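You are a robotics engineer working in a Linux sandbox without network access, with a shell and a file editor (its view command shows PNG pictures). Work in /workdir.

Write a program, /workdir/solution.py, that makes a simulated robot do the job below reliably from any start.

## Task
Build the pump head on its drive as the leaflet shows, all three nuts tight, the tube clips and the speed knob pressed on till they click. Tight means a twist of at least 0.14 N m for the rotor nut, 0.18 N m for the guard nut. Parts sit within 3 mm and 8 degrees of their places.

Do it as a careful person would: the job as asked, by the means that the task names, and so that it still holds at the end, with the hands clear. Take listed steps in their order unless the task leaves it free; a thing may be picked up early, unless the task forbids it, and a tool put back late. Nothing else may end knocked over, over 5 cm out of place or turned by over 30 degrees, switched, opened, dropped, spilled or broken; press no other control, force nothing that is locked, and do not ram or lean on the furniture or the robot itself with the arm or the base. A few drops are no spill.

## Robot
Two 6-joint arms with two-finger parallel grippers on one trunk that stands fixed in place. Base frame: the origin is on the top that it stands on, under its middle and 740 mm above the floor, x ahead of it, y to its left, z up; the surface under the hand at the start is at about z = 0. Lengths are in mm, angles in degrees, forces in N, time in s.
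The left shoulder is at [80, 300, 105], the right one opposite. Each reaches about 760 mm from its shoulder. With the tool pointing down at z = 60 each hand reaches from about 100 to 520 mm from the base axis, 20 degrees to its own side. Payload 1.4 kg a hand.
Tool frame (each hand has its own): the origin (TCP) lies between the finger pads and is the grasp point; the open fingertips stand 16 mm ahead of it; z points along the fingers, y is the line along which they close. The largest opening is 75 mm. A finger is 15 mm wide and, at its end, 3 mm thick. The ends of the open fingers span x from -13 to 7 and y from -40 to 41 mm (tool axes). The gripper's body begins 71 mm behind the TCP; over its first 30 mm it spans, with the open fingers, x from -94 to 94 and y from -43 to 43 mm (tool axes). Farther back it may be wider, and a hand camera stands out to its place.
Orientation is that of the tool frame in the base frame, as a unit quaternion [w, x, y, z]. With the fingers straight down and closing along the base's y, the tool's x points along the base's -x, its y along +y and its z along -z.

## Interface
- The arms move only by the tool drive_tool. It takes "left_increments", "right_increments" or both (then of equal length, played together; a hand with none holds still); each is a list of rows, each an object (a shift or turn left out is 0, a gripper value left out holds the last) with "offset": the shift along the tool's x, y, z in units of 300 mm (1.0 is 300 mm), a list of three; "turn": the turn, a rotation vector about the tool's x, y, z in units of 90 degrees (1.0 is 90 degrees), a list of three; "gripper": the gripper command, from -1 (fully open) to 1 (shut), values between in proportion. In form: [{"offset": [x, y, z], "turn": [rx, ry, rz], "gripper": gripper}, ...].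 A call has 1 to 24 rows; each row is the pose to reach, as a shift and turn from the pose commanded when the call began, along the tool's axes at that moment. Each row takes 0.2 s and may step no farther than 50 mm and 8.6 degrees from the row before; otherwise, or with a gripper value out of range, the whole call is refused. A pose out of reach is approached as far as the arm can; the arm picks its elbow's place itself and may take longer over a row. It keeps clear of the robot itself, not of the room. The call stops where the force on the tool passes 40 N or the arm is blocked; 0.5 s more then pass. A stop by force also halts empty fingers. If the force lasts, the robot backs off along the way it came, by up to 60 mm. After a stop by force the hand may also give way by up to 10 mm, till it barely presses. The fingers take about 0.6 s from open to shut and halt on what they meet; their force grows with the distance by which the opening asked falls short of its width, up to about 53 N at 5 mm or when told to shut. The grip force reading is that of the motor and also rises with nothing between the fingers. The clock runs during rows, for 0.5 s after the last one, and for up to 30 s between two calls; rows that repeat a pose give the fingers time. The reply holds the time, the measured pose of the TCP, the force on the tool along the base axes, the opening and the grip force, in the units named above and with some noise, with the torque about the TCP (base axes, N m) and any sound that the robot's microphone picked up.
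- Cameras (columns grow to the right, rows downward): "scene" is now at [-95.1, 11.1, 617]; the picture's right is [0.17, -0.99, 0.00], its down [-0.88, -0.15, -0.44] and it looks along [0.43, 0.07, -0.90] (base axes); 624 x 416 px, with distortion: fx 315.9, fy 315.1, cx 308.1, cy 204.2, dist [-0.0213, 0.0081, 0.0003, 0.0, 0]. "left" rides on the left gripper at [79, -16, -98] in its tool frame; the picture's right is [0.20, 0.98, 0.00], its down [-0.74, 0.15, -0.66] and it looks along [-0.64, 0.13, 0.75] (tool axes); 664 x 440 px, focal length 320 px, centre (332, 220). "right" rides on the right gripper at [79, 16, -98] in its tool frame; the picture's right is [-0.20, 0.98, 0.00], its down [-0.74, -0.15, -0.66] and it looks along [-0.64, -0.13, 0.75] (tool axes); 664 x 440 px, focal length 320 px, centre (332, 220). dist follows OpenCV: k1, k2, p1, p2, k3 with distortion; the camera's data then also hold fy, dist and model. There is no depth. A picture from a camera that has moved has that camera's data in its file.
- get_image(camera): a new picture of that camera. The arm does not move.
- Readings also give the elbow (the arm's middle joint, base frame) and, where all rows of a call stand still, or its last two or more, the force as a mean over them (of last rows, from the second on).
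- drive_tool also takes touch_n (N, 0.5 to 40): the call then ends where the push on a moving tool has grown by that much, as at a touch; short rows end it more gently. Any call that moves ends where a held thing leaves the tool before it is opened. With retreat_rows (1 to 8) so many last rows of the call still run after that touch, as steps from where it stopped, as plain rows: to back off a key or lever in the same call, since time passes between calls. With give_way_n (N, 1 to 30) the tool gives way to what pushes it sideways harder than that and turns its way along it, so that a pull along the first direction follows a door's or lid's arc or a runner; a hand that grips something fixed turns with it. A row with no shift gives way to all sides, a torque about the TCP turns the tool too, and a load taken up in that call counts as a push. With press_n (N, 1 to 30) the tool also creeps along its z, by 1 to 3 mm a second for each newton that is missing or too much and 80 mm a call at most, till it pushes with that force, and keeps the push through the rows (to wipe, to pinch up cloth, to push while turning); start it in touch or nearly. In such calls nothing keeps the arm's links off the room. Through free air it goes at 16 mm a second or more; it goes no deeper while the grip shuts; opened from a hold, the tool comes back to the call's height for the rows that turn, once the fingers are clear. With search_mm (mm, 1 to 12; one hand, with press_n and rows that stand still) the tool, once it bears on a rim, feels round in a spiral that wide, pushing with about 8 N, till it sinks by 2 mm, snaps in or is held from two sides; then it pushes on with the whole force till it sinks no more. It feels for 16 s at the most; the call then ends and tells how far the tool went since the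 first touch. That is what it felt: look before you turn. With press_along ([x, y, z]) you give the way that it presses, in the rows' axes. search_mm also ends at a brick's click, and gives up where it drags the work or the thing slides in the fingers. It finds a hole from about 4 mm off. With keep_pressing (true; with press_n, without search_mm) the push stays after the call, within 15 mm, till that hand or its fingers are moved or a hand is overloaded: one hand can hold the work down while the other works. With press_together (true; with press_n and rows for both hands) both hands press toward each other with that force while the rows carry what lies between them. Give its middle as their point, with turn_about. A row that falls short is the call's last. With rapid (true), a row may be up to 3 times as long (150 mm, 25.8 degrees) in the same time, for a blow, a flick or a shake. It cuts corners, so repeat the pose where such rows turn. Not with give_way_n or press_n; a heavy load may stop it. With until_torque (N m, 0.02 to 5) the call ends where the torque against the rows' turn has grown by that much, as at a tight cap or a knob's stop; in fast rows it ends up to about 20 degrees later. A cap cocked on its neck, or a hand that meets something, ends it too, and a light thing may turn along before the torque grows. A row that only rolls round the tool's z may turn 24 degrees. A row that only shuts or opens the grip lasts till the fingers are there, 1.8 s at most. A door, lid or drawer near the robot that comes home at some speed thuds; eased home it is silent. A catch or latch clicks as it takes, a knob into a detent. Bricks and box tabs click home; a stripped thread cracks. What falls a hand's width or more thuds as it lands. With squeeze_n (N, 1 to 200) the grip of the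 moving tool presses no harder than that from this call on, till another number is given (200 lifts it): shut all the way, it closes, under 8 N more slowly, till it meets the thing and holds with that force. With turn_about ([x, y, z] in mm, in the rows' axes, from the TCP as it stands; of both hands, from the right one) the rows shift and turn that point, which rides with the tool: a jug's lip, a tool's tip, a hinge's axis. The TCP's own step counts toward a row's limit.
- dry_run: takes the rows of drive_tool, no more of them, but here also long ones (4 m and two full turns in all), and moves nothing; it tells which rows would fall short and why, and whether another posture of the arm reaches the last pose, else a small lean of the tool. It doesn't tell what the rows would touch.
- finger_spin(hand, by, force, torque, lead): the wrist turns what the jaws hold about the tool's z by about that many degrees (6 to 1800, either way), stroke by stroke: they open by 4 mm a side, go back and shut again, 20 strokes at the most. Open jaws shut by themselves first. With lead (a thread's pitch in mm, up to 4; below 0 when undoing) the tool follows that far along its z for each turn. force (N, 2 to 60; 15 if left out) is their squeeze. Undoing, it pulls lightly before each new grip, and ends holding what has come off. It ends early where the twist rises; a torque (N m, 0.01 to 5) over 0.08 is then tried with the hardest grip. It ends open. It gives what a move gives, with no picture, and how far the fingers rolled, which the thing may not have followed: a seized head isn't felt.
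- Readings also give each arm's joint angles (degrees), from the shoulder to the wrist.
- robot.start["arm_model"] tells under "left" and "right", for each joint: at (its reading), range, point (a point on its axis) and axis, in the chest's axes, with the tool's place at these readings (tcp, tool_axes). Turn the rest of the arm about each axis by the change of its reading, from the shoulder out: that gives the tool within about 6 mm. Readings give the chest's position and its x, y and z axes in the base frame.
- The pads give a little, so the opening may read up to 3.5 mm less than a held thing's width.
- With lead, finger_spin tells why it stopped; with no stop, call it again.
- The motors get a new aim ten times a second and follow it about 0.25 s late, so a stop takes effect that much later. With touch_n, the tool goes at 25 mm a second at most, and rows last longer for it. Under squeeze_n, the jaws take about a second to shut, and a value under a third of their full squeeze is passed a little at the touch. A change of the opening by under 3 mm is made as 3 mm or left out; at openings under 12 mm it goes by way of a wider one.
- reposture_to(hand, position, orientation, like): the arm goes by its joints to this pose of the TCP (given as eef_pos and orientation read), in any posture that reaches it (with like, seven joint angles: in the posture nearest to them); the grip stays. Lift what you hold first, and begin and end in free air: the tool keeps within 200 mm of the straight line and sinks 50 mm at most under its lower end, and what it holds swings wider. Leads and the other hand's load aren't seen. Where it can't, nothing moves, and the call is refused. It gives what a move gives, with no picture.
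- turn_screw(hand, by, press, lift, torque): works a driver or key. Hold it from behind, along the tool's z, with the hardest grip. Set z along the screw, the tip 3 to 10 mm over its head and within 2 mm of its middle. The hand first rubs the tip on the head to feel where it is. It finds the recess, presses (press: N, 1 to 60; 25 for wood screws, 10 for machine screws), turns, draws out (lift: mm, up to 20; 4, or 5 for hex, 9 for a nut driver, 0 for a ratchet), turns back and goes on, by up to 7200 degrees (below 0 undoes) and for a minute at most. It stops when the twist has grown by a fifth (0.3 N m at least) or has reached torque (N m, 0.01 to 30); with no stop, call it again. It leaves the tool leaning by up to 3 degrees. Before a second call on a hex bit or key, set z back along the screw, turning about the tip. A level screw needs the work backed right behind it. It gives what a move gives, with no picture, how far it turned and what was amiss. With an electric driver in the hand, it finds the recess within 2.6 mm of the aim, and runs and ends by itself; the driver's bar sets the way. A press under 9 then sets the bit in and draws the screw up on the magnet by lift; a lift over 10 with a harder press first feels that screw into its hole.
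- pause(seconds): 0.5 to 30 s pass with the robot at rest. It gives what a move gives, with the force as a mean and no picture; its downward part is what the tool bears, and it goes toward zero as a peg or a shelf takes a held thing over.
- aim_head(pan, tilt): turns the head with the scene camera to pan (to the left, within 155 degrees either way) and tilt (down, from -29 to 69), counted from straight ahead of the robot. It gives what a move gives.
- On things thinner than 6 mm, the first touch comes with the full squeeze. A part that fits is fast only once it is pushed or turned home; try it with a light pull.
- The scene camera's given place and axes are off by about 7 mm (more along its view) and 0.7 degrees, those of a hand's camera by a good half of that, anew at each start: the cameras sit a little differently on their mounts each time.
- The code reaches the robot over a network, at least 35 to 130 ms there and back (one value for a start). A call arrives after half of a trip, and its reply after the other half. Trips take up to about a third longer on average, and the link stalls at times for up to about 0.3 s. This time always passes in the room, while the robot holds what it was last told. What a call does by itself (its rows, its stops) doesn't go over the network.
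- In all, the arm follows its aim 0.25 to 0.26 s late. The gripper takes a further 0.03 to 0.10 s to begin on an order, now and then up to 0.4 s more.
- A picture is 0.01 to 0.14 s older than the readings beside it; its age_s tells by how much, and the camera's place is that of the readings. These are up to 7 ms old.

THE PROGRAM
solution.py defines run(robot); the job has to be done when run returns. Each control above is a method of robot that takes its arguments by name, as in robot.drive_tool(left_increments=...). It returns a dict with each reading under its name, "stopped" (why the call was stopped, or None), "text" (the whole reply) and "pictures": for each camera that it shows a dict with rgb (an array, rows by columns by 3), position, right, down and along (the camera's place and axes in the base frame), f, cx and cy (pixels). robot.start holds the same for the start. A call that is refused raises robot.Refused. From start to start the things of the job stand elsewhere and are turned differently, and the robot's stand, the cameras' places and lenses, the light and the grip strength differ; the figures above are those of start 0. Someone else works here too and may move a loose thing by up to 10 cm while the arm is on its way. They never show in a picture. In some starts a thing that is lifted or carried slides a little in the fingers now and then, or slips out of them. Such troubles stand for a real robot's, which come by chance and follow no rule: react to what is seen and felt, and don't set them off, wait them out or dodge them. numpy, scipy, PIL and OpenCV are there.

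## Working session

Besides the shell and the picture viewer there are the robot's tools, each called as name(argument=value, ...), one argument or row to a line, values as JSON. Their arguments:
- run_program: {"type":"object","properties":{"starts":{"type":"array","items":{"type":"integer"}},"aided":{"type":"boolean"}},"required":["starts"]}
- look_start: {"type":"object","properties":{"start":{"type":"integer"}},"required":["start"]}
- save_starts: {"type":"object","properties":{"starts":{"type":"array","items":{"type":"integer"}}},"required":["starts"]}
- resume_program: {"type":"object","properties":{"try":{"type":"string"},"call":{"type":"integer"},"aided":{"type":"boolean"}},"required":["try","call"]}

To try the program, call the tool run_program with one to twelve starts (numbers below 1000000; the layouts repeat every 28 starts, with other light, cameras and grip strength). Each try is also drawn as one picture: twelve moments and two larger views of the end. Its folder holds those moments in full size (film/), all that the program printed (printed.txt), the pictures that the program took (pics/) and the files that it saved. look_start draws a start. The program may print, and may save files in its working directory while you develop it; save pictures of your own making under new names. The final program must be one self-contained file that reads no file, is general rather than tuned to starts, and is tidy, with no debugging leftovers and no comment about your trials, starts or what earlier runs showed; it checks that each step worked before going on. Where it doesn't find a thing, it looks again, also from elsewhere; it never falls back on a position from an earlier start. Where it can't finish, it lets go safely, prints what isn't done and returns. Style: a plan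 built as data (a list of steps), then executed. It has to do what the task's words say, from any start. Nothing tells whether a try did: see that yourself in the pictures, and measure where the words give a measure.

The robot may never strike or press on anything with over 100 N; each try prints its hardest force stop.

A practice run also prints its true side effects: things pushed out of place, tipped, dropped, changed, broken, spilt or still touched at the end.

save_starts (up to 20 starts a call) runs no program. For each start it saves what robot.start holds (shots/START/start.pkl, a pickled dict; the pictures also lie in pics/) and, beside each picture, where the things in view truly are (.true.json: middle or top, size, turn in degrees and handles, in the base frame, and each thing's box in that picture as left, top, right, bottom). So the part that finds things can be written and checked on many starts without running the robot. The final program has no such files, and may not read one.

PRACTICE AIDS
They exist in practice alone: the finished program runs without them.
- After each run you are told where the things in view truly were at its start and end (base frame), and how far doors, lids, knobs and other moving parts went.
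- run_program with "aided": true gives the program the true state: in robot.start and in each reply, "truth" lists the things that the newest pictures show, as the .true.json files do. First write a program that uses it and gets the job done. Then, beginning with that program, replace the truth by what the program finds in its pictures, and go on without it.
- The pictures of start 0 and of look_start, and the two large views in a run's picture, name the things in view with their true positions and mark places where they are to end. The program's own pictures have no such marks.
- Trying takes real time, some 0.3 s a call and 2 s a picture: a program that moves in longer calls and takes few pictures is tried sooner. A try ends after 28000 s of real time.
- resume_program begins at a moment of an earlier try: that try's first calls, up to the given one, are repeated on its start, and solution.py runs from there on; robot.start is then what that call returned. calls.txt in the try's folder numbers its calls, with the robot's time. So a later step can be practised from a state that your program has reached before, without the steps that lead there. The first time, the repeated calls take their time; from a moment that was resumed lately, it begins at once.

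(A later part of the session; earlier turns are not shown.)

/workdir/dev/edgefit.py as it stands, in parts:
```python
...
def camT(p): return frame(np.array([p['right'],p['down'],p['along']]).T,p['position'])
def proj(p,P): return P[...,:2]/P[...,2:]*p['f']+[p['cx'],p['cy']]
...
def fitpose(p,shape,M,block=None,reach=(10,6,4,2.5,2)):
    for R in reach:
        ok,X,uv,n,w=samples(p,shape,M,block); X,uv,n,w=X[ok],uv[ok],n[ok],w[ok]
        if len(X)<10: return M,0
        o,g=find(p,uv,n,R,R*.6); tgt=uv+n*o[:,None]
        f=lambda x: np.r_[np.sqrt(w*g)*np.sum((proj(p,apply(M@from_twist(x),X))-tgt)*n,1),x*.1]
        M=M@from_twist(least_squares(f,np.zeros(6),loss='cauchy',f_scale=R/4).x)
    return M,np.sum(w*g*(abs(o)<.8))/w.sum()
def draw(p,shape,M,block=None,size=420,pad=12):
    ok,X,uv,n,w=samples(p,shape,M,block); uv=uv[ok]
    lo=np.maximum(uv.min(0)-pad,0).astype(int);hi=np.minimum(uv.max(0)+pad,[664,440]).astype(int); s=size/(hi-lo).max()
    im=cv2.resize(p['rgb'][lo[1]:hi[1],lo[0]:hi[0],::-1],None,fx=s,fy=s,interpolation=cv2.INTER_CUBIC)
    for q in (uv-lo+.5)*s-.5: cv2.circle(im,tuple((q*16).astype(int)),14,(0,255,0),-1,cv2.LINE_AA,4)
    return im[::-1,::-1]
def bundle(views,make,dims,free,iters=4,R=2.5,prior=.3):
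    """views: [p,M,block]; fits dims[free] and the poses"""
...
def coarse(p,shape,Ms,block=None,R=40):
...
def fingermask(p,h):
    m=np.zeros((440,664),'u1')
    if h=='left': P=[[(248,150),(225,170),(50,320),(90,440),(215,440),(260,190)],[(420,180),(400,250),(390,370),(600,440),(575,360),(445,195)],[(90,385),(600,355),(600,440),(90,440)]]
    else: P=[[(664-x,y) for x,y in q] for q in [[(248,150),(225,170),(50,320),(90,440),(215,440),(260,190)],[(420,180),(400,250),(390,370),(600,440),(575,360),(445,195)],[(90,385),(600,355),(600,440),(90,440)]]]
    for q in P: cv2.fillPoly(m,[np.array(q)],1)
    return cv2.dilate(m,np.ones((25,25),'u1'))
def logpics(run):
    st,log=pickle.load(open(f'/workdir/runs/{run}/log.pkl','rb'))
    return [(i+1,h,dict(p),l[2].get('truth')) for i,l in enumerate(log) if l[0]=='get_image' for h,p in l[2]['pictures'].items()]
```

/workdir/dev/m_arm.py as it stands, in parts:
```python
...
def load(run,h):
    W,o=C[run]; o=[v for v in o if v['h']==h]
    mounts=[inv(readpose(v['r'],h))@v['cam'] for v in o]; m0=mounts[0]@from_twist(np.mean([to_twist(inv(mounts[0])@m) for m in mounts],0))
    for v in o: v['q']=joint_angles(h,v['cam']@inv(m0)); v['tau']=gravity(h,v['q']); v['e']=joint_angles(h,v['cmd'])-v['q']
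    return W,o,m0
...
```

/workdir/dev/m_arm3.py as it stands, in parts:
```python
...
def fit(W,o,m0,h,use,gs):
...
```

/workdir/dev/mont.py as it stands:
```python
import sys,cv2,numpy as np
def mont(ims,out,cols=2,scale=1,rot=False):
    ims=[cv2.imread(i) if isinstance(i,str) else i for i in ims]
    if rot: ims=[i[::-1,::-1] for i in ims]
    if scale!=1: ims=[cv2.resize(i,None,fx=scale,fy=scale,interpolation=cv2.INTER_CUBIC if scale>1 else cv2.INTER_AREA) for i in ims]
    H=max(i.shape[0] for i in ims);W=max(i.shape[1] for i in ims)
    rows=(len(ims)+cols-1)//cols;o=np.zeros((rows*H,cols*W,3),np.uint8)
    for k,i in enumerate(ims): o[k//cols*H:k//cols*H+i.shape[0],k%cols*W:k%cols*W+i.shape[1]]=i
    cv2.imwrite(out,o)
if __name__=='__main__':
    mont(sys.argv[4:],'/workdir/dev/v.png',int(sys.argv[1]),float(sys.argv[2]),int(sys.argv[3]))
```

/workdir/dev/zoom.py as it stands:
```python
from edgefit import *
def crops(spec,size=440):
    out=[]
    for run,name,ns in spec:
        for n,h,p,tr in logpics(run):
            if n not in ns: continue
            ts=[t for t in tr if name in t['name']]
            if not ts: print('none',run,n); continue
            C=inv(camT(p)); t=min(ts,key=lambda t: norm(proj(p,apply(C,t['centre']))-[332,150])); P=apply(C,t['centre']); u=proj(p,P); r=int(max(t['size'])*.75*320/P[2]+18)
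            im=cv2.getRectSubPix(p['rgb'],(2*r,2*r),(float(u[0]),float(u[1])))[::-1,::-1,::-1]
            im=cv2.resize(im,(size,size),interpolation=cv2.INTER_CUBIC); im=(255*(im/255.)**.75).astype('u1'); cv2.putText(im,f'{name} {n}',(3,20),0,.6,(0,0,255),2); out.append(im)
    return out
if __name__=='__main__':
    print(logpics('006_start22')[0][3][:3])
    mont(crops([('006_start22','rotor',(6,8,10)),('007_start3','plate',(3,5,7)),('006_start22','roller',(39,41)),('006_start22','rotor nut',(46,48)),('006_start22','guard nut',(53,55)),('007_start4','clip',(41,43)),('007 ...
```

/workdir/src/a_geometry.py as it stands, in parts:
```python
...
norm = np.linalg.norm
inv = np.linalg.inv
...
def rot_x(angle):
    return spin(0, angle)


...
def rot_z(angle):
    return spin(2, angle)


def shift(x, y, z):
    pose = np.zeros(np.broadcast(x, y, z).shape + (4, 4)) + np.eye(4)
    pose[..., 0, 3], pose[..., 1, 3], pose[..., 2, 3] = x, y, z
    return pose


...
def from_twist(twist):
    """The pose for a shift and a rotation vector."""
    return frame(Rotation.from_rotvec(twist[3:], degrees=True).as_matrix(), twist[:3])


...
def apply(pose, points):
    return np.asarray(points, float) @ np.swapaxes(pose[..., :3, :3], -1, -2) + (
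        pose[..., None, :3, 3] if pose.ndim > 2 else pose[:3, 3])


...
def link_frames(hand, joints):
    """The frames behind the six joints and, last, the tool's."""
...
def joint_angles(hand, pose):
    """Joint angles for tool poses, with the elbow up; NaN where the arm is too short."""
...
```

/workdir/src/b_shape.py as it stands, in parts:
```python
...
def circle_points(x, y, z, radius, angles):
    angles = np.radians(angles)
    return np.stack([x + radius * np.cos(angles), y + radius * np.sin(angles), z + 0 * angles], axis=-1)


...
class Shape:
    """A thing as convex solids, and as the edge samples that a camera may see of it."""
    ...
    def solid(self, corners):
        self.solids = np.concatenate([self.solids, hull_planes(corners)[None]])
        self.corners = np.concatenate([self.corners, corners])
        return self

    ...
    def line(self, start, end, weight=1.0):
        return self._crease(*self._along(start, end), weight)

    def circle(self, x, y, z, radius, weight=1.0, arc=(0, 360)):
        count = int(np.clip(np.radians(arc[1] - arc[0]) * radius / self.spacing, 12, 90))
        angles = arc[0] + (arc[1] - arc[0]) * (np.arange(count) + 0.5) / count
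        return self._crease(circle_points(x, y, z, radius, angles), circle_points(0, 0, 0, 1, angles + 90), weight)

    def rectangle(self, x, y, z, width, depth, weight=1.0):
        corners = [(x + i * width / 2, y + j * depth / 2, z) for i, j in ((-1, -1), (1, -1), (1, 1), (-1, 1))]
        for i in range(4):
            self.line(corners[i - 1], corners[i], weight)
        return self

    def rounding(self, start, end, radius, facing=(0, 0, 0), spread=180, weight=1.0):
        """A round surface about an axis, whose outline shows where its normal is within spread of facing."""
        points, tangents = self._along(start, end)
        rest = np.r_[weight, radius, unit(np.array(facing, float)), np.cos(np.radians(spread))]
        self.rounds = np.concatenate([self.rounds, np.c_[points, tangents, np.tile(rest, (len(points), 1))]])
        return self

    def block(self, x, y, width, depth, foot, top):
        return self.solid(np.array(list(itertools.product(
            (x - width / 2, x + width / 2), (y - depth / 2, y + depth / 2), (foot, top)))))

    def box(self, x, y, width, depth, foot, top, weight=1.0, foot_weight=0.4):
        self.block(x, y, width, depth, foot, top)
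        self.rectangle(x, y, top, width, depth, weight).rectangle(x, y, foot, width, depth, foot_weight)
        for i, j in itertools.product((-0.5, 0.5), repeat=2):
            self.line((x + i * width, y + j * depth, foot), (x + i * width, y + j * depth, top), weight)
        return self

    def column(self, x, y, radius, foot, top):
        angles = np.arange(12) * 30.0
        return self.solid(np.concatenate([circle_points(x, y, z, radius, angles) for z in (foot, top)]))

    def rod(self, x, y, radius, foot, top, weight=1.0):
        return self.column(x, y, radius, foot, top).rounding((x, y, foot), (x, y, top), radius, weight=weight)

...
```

View /workdir/dev/v.png

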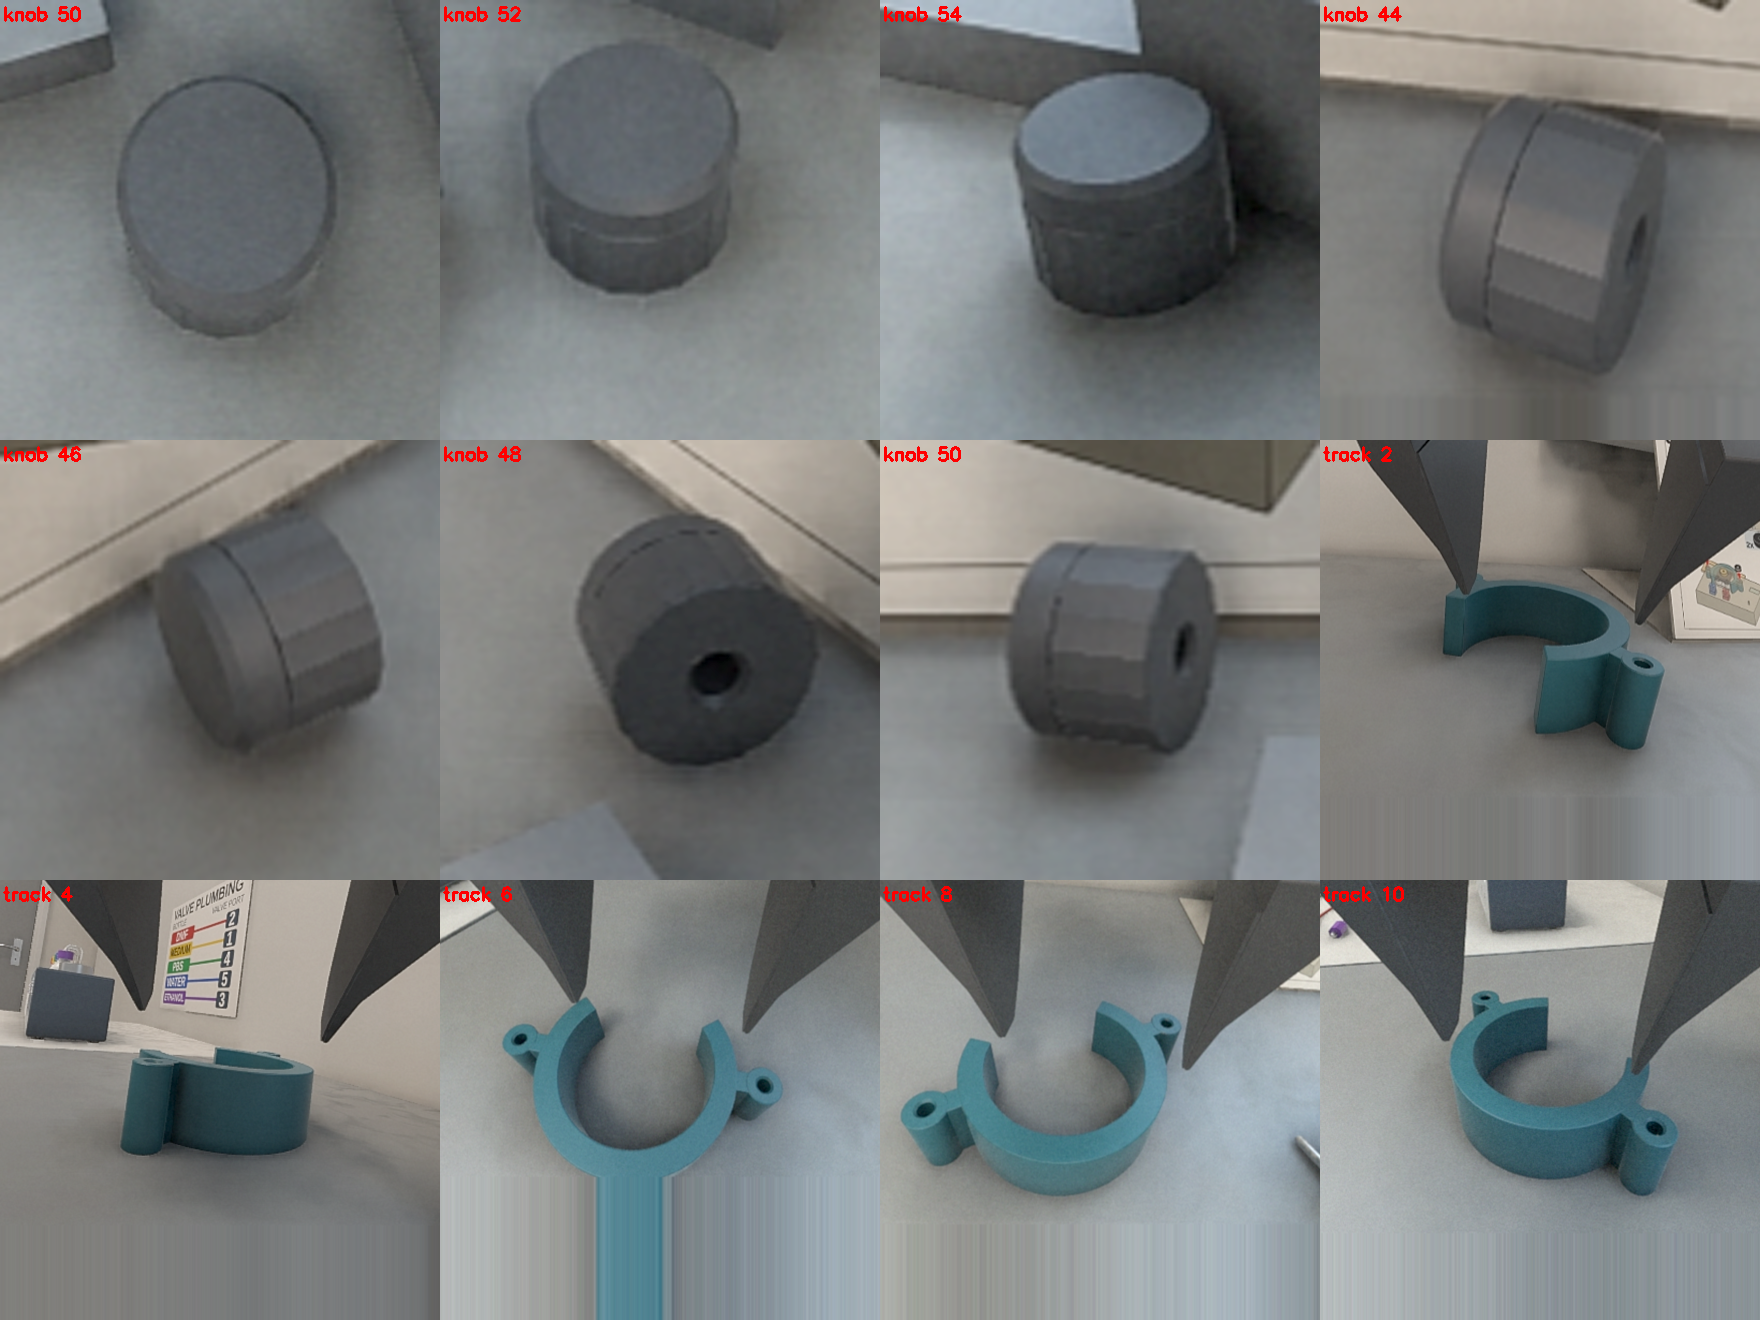

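```bash
cd /workdir/dev && cat > z3.py <<'E'
from zoom import *
c=[]
for run in ('006_start22','007_start3','007_start4','008_start0','008_start6','008_start14','004_start0'):
    try: L=logpics(run)
    except Exception as e: print(run,e); continue
    for n,h,p,tr in L:
        if h=='scene' or not tr: continue
        for t in tr:
            if t['name']=='rotor guard':
                P=apply(inv(camT(p)),t['centre']); u=proj(p,P)
                if P[2]>0 and 150<u[0]<510 and 40<u[1]<260: c.append((round(P[2]),run,n))
c.sort(); print(c[:14])
mont(crops([(r,'rotor guard',(n,)) for d,r,n in c[:6]],600),'v.png',3)
E
python z3.py
```

```text
004_start0 [Errno 2] No such file or directory: '/workdir/runs/004_start0/log.pkl'
[(230, '008_start14', 56), (236, '008_start6', 88), (236, '008_start6', 90), (236, '008_start6', 92), (236, '008_start6', 94), (236, '008_start6', 96), (236, '008_start6', 98), (236, '008_start6', 203), (237, '008_start6', 82), (237, '008_start6', 84), (237, '008_start6', 86), (237, '008_start6', 100), (237, '008_start6', 102), (237, '008_start6', 104)]
```

View /workdir/dev/v.png

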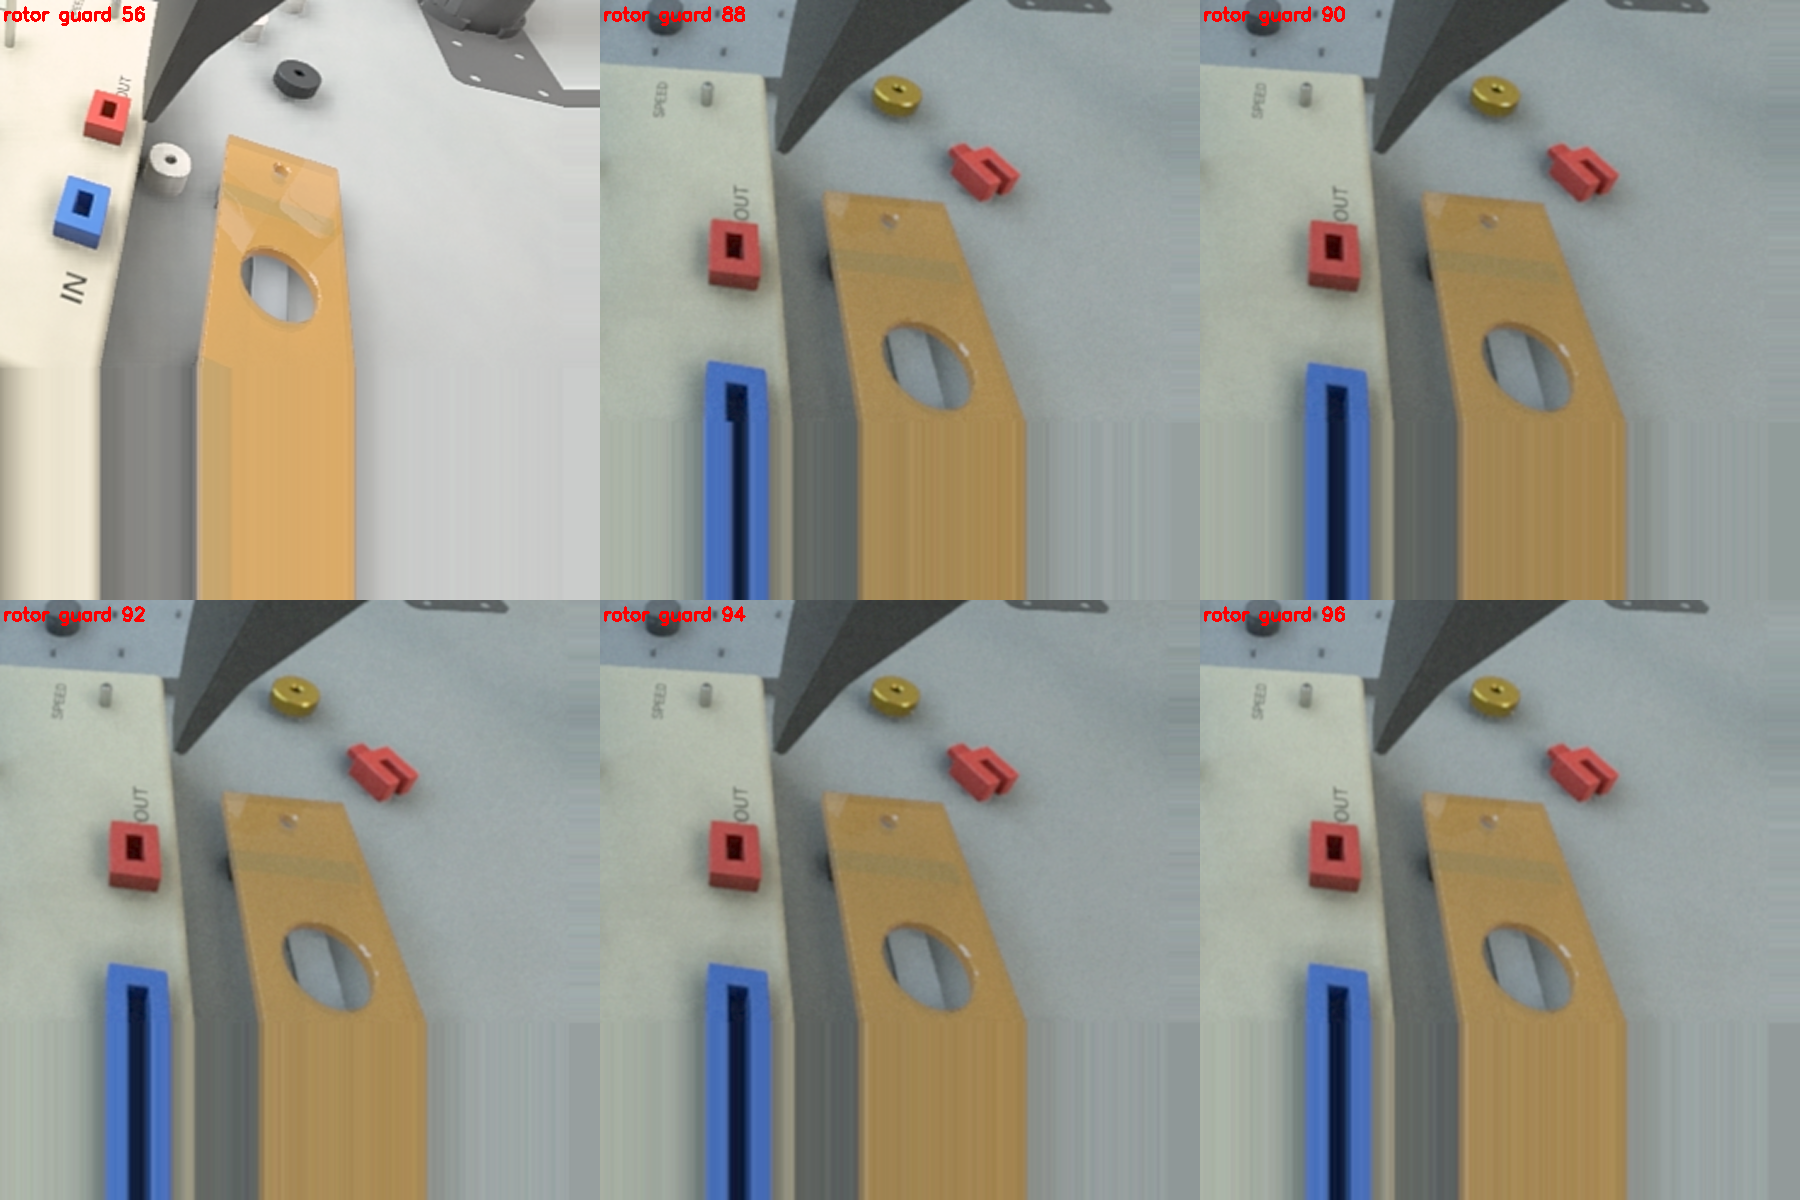

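```bash
cd /workdir/dev && cat > m_parts.py <<'E'
from edgefit import *
SQ=list(itertools.product((-1,1),repeat=2))
def G(d): return type('g',(),d)
def rotor(d):
    g=G(d); s=Shape(1).box(0,0,g.W,g.W,0,g.bt).box(0,0,g.hw,g.hw,g.bt,g.ht).rectangle(0,0,g.ht,g.hh,g.hh)
    for i,j in SQ: s.rod(i*g.pp,j*g.pp,g.pr,g.bt,g.pt).circle(i*g.pp,j*g.pp,g.pt,g.pr-.5,.3)
    return s
def plate(d):
    g=G(d); s=Shape(1).box(0,0,g.W,g.W,0,g.t).circle(0,0,g.t,g.cr)
    for i,j in SQ: s.circle(i*g.pp,j*g.pp,g.t,g.hr)
    return s
def roller(d):
    g=G(d); return Shape(1).rod(0,0,g.r,0,g.h).circle(0,0,g.h,g.rt).circle(0,0,0,g.rt,.5).circle(0,0,g.h,g.hr)
def nut(d):
    g=G(d); return Shape(1).rod(0,0,g.r,g.z,g.h).circle(0,0,g.h,g.r).circle(0,0,g.z,g.r).circle(0,0,g.h,g.hr).rod(0,0,g.cr,0,g.z).circle(0,0,0,g.cr)
def knob(d):
    g=G(d); return Shape(1).rod(0,0,g.r,0,g.h-g.c).column(0,0,g.r-g.c,0,g.h).circle(0,0,g.h,g.r-g.c).circle(0,0,g.h-g.c,g.r).circle(0,0,0,g.r).circle(0,0,0,g.hr)
def clip(d):
    g=G(d); s=Shape(1).box(0,0,g.pw,g.pd,0,g.ph,foot_weight=1).block(0,0,g.W,g.D,g.ph,g.sb); s.rectangle(0,0,g.ph,g.W,g.D)
    for k in (1,-1):
        w=(g.W-g.sw)/2; s.block(k*(g.sw+w)/2,0,w,g.D,g.sb,g.H).rectangle(k*(g.sw+w)/2,0,g.H,w,g.D); s.line((-g.sw/2,k*g.D/2,g.sb),(g.sw/2,k*g.D/2,g.sb))
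        for j in (1,-1): s.line((k*g.W/2,j*g.D/2,g.ph),(k*g.W/2,j*g.D/2,g.H)).line((k*g.sw/2,j*g.D/2,g.sb),(k*g.sw/2,j*g.D/2,g.H))
    return s
def track(d):
    g=G(d); s=Shape(1.5); arc=(-90+g.op,270-g.op); a=np.linspace(*arc,13)
    for i in range(12): s.solid(np.concatenate([circle_points(0,0,z,r,a[i:i+2]) for z in (0,g.H) for r in (g.ri+.4,g.ro)]))
    for r in (g.ri,g.ro): s.circle(0,0,g.H,r,1,arc).circle(0,0,0,r,.5,arc)
    s.rounding((0,0,0),(0,0,g.H),g.ro,(0,1,0),180-g.op)
    for e in arc:
        c=[circle_points(0,0,z,r,np.array(e)) for z,r in ((0,g.ri),(g.H,g.ri),(g.H,g.ro),(0,g.ro))]
        for i in range(4): s.line(c[i-1],c[i])
    for k in (1,-1):
        s.rod(k*g.ex,0,g.er,0,g.H).circle(k*g.ex,0,g.H,g.er,1,(90-90*k-150,90-90*k+150)).circle(k*g.ex,0,0,g.er,.5).circle(k*g.ex,0,g.H,g.hr).block(k*54,0,10,g.ww,0,g.H)
        for j in (1,-1): s.line((k*(g.ro),j*g.ww/2,g.H),(k*(g.ex-g.er),j*g.ww/2,g.H))
    return s
def guard(d):
    g=G(d); s=Shape(1.5).box(0,0,g.W,g.D,0,g.t,foot_weight=1).circle(0,0,g.t,g.cr)
    for k in (1,-1): s.circle(k*g.ex,0,g.t,g.hr)
    return s
P={'rotor':(rotor,dict(W=50,bt=6,hw=13,ht=22,hh=8.5,pp=18,pr=2,pt=34),'bt hw ht hh pp pr pt',[('006_start22','pump rotor',(6,8,10))]),
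'plate':(plate,dict(W=50,t=8,cr=3.5,pp=18,hr=3),'t cr pp hr',[('007_start3','plate',(3,5,7)),('006_start22','plate',(6,8,10))]),
'roller':(roller,dict(r=11,h=18,rt=10.7,hr=2.8),'h rt hr',[('006_start22','roller',(37,39,41))]),
'nut':(nut,dict(r=13.3,z=6,h=16,hr=3.2,cr=7),'z hr cr',[('006_start22','rotor nut',(44,46,48)),('006_start22','guard nut',(51,53,55)),('007_start3','guard nut',(41,))]),
'knob':(knob,dict(r=13,h=20,c=1.2,hr=3.2),'h c hr',[('007_start4','knob',(50,52,54))]),
'clip':(clip,dict(pw=10,pd=6,ph=8,W=20,D=16,sb=14,sw=6,H=30),'pw pd ph D sb sw H',[('007_start3','red',(35,37,39,41))]),
'track':(track,dict(op=45,ri=39,ro=50,H=37,ex=64.2,er=8.8,hr=3.8,ww=8),'op ri ro H er hr ww',[('007_start4','track',(6,8,10)),('006_start22','track',(2,4))]),
'guard':(guard,dict(W=156,D=56,t=8,cr=19,ex=64.2,hr=3.8),'W t cr ex hr',[('008_start14','rotor guard',(56,)),('008_start6','rotor guard',(88,203)),('007_start3','rotor guard',(11,14,16,18,20,22,24,26,30,32))])}
out=[]
for name in sys.argv[1:]:
    mk,D,free,spec=P[name]; sh=mk(D); views=[]; c=(sh.corners.min(0)+sh.corners.max(0))/2
    for run,nm,ns in spec:
        for n,h,p,tr in logpics(run):
            if n not in ns: continue
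            C=inv(camT(p)); ts=[t for t in tr if nm in t['name']]
            if not ts: continue
            t=min(ts,key=lambda t: norm(proj(p,apply(C,t['centre']))-[332,150])); bl=fingermask(p,h); z=apply(C,t['centre'])
            yaws=range(0,360,8) if name=='clip' else [t['yaw']+a+b for a in (-6,-3,0,3,6) for b in ((0,180) if name=='track' else (0,))]
            Ms=[shift(*(z*k))@C@shift(*t['centre'])@rot_z(y)@rot_x(t['tilt'])@shift(*-c) for y in yaws for k in (-.06,0,.06)]
            r=coarse(p,sh,Ms,bl)
            if len(r)<2: continue
            M,q=fitpose(p,sh,r[1],bl,(5,4,2.5,2)); print(name,n,round(r[0],2),round(q,2),end='; ')
            if q>.25: views.append([p,M,bl])
    print(); bundle(views,mk,D,free.split(),4,4,.05); bundle(views,mk,D,free.split(),3,2,.05)
    out+=[draw(v[0],mk(D),v[1],v[2],440) for v in views[:2 if name!='nut' else 8][-2:]]
mont(out,'v.png',4)
E
python m_parts.py rotor plate roller nut knob clip track guard
```

```text
rotor 6 0.19 0.6; rotor 8 0.28 0.6; rotor 10 0.29 0.64; 
rms 0.56 bt=5.95(0.18) hw=13.27(0.03) ht=24.52(0.21) hh=9.50(0.06) pp=17.98(0.02) pr=2.40(0.01) pt=33.37(0.25)
rms 0.29 bt=6.75(0.21) hw=13.54(0.03) ht=26.31(0.23) hh=9.15(0.05) pp=17.99(0.02) pr=2.48(0.01) pt=33.76(0.27)
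plate 3 0.31 0.61; plate 5 0.31 0.75; plate 7 0.29 0.56; plate 6 0.25 0.78; plate 8 0.24 0.62; plate 10 0.22 0.78; 
rms 0.47 t=6.59(0.06) cr=3.47(0.03) pp=17.72(0.02) hr=2.84(0.01)
rms 0.31 t=6.77(0.07) cr=3.38(0.03) pp=17.73(0.02) hr=2.75(0.02)
roller 37 0.51 0.81; roller 39 0.47 0.89; roller 41 0.42 0.79; 
rms 0.35 h=16.91(0.13) rt=11.04(0.03) hr=2.63(0.03)
rms 0.26 h=17.01(0.14) rt=11.03(0.03) hr=2.63(0.04)
nut 44 0.37 0.82; nut 46 0.43 0.88; nut 48 0.37 0.92; nut 51 0.37 0.86; nut 53 0.43 0.86; nut 55 0.43 0.9; nut 41 0.17 0.53; 
rms 0.44 z=6.00(2.24) hr=3.38(0.02) cr=7.30(0.31)
rms 0.31 z=6.00(2.24) hr=3.35(0.02) cr=8.21(0.20)
knob 50 0.24 0.59; knob 52 0.26 0.77; knob 54 0.35 0.82; 
rms 0.6 h=19.44(0.10) c=0.87(0.03) hr=3.20(2.24)
rms 0.29 h=19.27(0.10) c=1.34(0.03) hr=3.20(2.24)
clip 35 0.27 0.61; clip 37 0.32 0.84; clip 39 0.32 0.84; clip 41 0.33 0.86; 
rms 0.4 pw=9.94(0.09) pd=5.35(0.13) ph=9.00(2.24) D=15.48(0.07) sb=15.67(0.07) sw=6.00(2.24) H=30.17(0.05)
rms 0.3 pw=9.85(0.09) pd=5.52(0.14) ph=9.00(2.24) D=15.56(0.07) sb=15.75(0.07) sw=6.00(2.24) H=30.24(0.06)
track 6 0.25 0.42; track 8 0.25 0.58; track 10 0.28 0.6; track 2 0.23 0.59; track 4 0.25 0.72; 
rms 0.55 op=49.73(0.06) ri=39.79(0.02) ro=50.90(0.02) H=36.67(0.05) er=8.94(0.02) hr=3.58(0.03) ww=10.02(0.10)
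rms 0.28 op=50.37(0.05) ri=39.87(0.02) ro=51.04(0.02) H=36.62(0.05) er=8.92(0.02) hr=3.58(2.24) ww=9.97(0.12)
guard 56 0.35 0.57; guard 88 0.26 0.58; guard 203 0.3 0.64; guard 22 0.31 0.94; guard 24 0.3 0.51; 
rms 0.61 W=160.33(0.42) t=8.35(0.15) cr=17.19(2.24) ex=65.14(0.19) hr=3.32(0.07)
rms 0.32 W=161.93(0.58) t=7.58(0.17) cr=17.19(2.24) ex=66.02(0.24) hr=3.33(0.08)
```

View /workdir/dev/v.png

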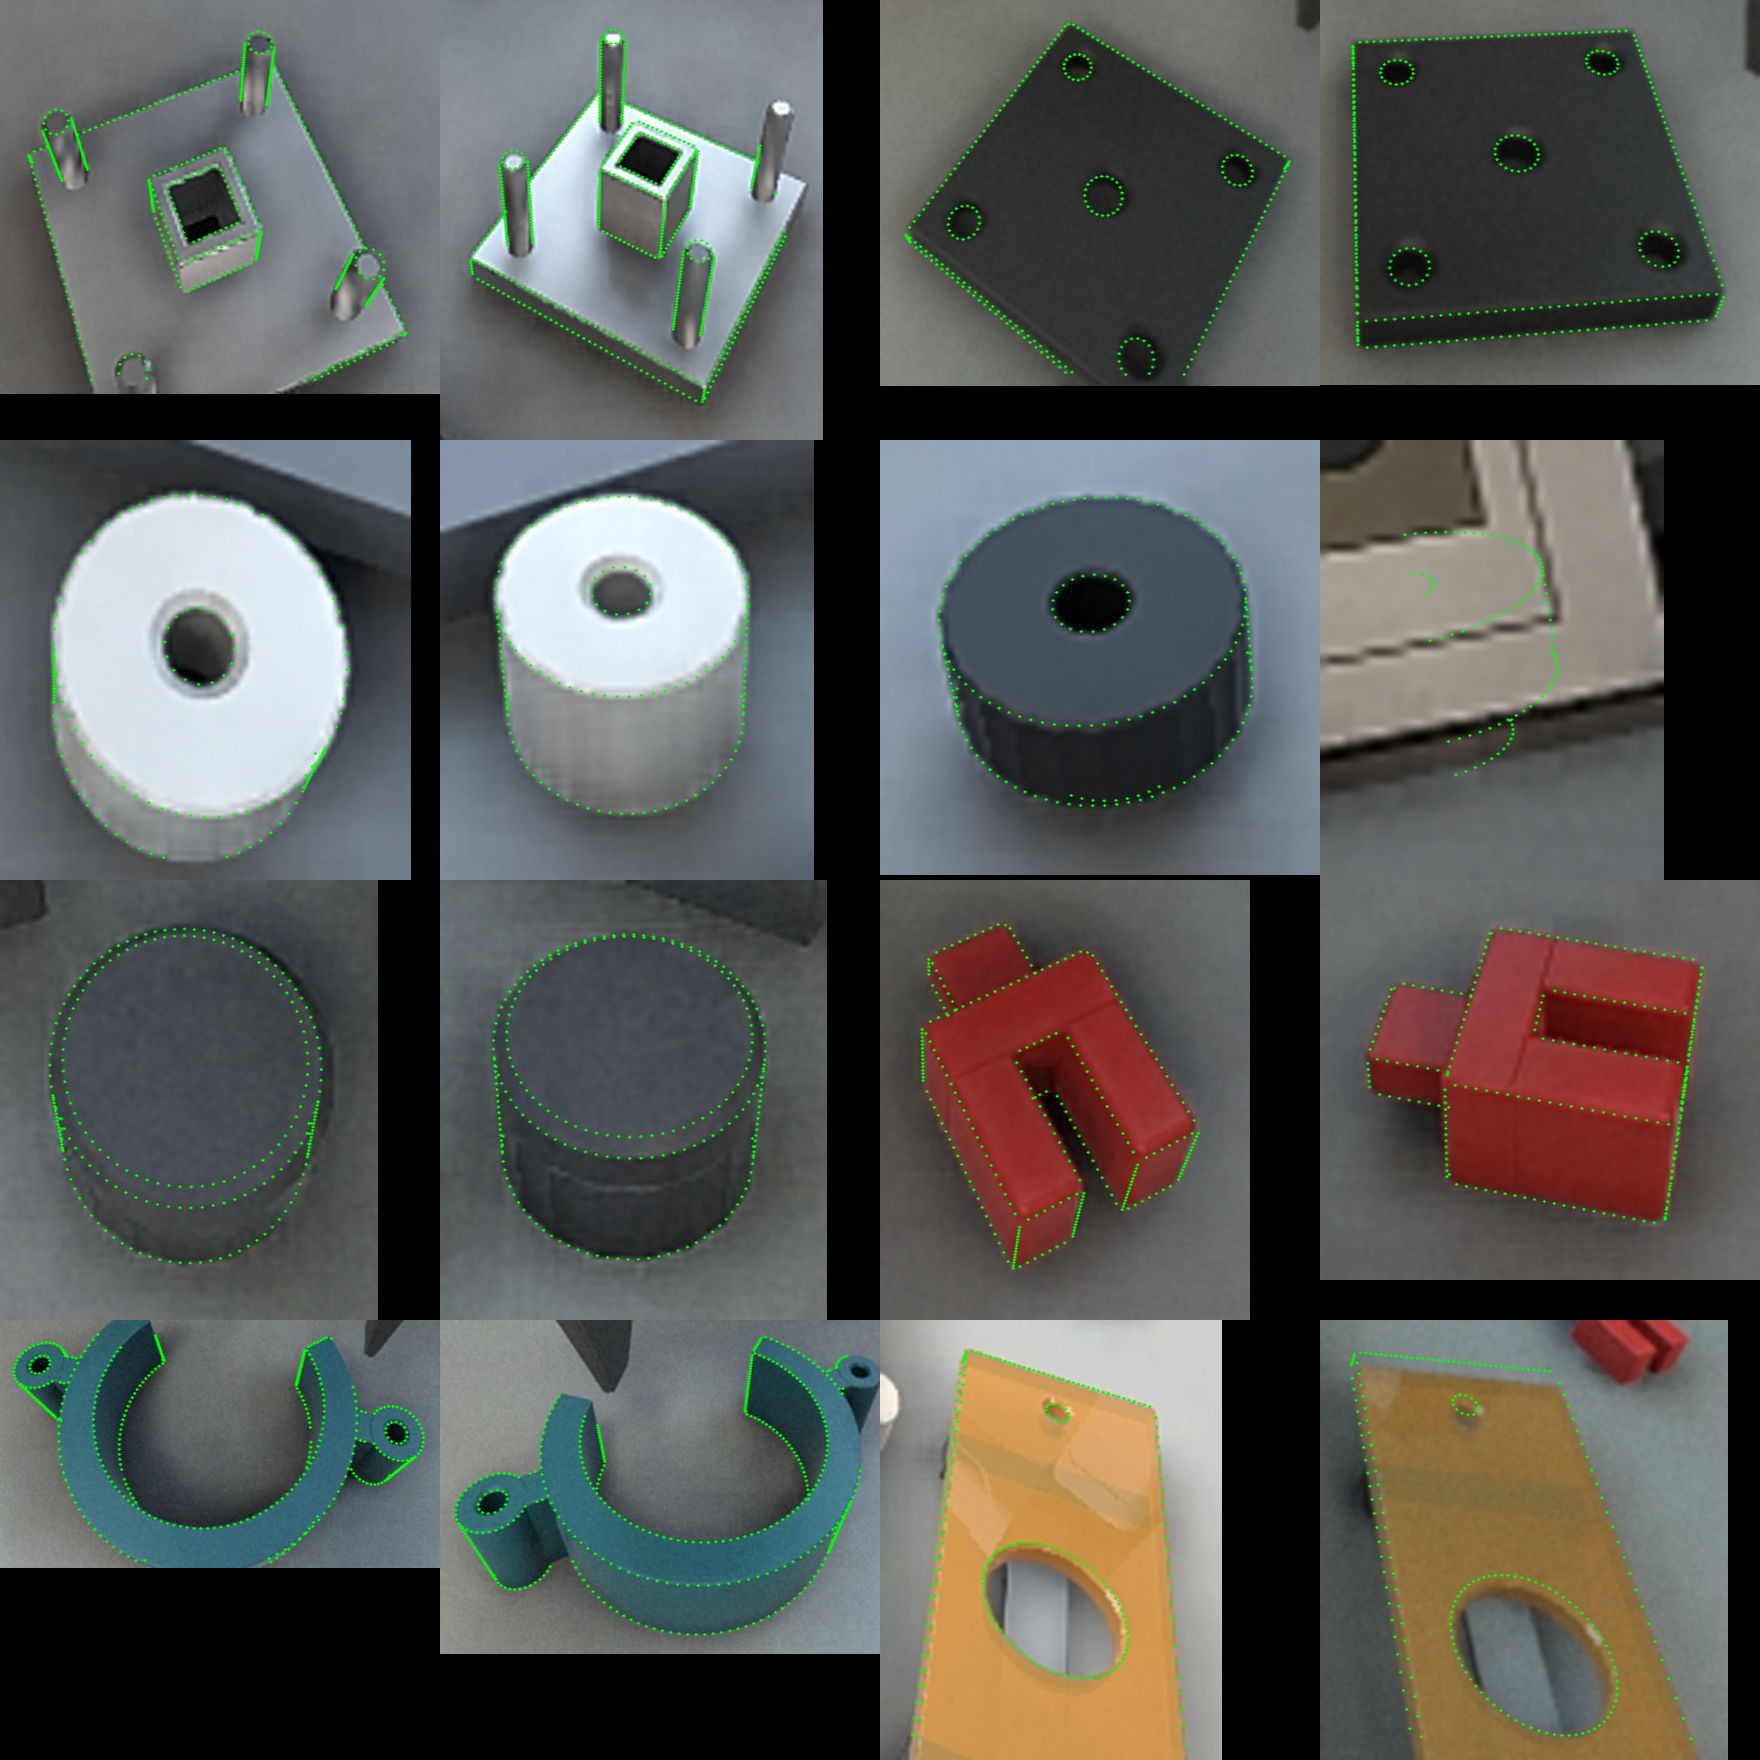

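```bash
cd /workdir
cd dev && cat > a10.py <<'E'
from m_arm import *
def canon(h,q):
    s=SIDE[h]; return np.array([-s*q[0],q[1],q[3]-90,q[4]-90,s*(q[5]-90),s*q[6]])
st,log=pickle.load(open('../runs/009_start14/log.pkl','rb'))
D=[l for l in log if l[0]=='drive_tool' and 'left_increments' in l[1] and 'right_increments' in l[1]]
for h in SIDE:
    E=[];TT=[]
    for l in D:
        r=l[2]; q=canon(h,r[h+'_joint angles']); F=link_frames(h,q); tcp=F[-1][:3,3]
        tau=[(np.cross((tcp-F[j][:3,3])/1000,r[h+'_force'])+r[h+'_wrist_torque'])@F[j][:3,JOINT_AXES[j]] for j in range(6)]
        E.append(q-joint_angles(h,l[3][h])); TT.append(tau)
    E=np.radians(E);TT=np.array(TT)
    for j in range(6):
        k=np.polyfit(E[:,j],TT[:,j],1); print(h,j,'K',k[0].round(1),'zero at',np.degrees(-k[1]/k[0]).round(2),'tau mean',TT[:,j].mean().round(2),'std',TT[:,j].std().round(3),'corr',np.corrcoef(E[:,j],TT[:,j])[0,1].round(2))
print(D[3][2]['text'])
E
python a10.py; cat > m_fing.py <<'E'
from m_arm import *
exec(open('m_arm3.py').read().split('data=[')[0])
def G(bt=0,br=0,lt=0,lr=0): return [[bt]*3+[br]*3]+[[lt]*3+[lr]*3]*5
out=[];MM={}
for run in C:
  for h in SIDE:
    W,o,m0=load(run,h); x,R,ev,n=fit(W,o,m0,h,('off','flex'),G(bt=6,br=.4)); m=m0@from_twist(x[n:n+6]); MM[run,h]=m
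    ims=np.median([p['rgb'] for _,hh,p,_ in logpics(run) if hh==h][:25],0).astype('u1')
    for y in (37.5,-37.5):
        X,Z=np.meshgrid(np.arange(-60,20,.25),np.arange(-50,25,.25)); u=proj(dict(f=319.7,cx=332,cy=220),apply(inv(m),np.stack([X,X*0+y*SIDE[h],Z],-1).reshape(-1,3))).reshape(*X.shape,2).astype('f4')
        im=cv2.remap(ims,u[...,0],u[...,1],cv2.INTER_CUBIC)[:,:,::-1].copy(); im=(255*(im/255.)**.7).astype('u1')
        for a in range(-60,20,10): cv2.line(im,((a+60)*4,0),((a+60)*4,300),(0,0,255) if a==0 else (0,160,0),1)
        for a in range(-50,25,10): cv2.line(im,(0,(a+50)*4),(320,(a+50)*4),(0,0,255) if a==0 else (0,160,0),1)
        out.append(im)
pickle.dump(MM,open('mounts.pkl','wb'))
mont(out,'v.png',4)
E
python m_fing.py
```

```text
left 0 K 9.7 zero at -0.3 tau mean 0.03 std 0.161 corr 0.21
left 1 K 5.4 zero at -0.65 tau mean 0.04 std 0.217 corr 0.12
left 2 K 24.3 zero at 0.42 tau mean 0.04 std 0.364 corr 0.3
left 3 K -0.5 zero at 0.02 tau mean 0.01 std 0.229 corr -0.01
left 4 K 0.9 zero at -1.39 tau mean 0.02 std 0.093 corr 0.04
left 5 K 1.1 zero at 0.67 tau mean -0.01 std 0.032 corr 0.13
right 0 K -7.3 zero at -0.32 tau mean -0.04 std 0.168 corr -0.12
right 1 K 0.9 zero at -2.09 tau mean 0.03 std 0.194 corr 0.02
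right 2 K 12.9 zero at -0.19 tau mean 0.03 std 0.376 corr 0.16
right 3 K 6.4 zero at 0.05 tau mean -0.0 std 0.24 corr 0.11
right 4 K 3.8 zero at 0.52 tau mean -0.02 std 0.088 corr 0.17
right 5 K 0.6 zero at -0.46 tau mean 0.01 std 0.033 corr 0.07
time: 242.7
left_eef_pos: [312.4, 168.9, 162.0]
left_orientation: [0.137, 0.246, 0.959, -0.042]
left_force: [-0.5, -0.1, 0.2]
left_wrist_torque: [0.03, -0.03, -0.01]
left_opening: 75.0
left_finger_force: 0.1
left_joint angles: [26.9, -2.3, 0.0, 97.9, 68.1, 88.7, -1.6]
left_elbow: [67.9, 295.9, 369.1]
right_eef_pos: [342.5, -130.8, 191.8]
right_orientation: [0.215, -0.242, 0.945, 0.051]
right_force: [-0.9, -0.5, -0.8]
right_wrist_torque: [0.0, 0.0, 0.0]
right_opening: 74.8
right_finger_force: 0.0
right_joint angles: [31.4, 0.1, 0.0, 90.2, 64.2, 91.7, 2.4]
right_elbow: [77.1, -289.1, 369.0]
left joints allow a turn about the tool's z of: [120.0, -120.0]
right joints allow a turn about the tool's z of: [120.0, -120.0]
chest position: [-0.1, -0.1, 105.2]
chest axes: [[1.0, 0.0, 0.0], [0.0, 1.0, 0.0], [0.0, 0.0, 1.0]]
head pan, tilt: [-25.0, 49.9]
```

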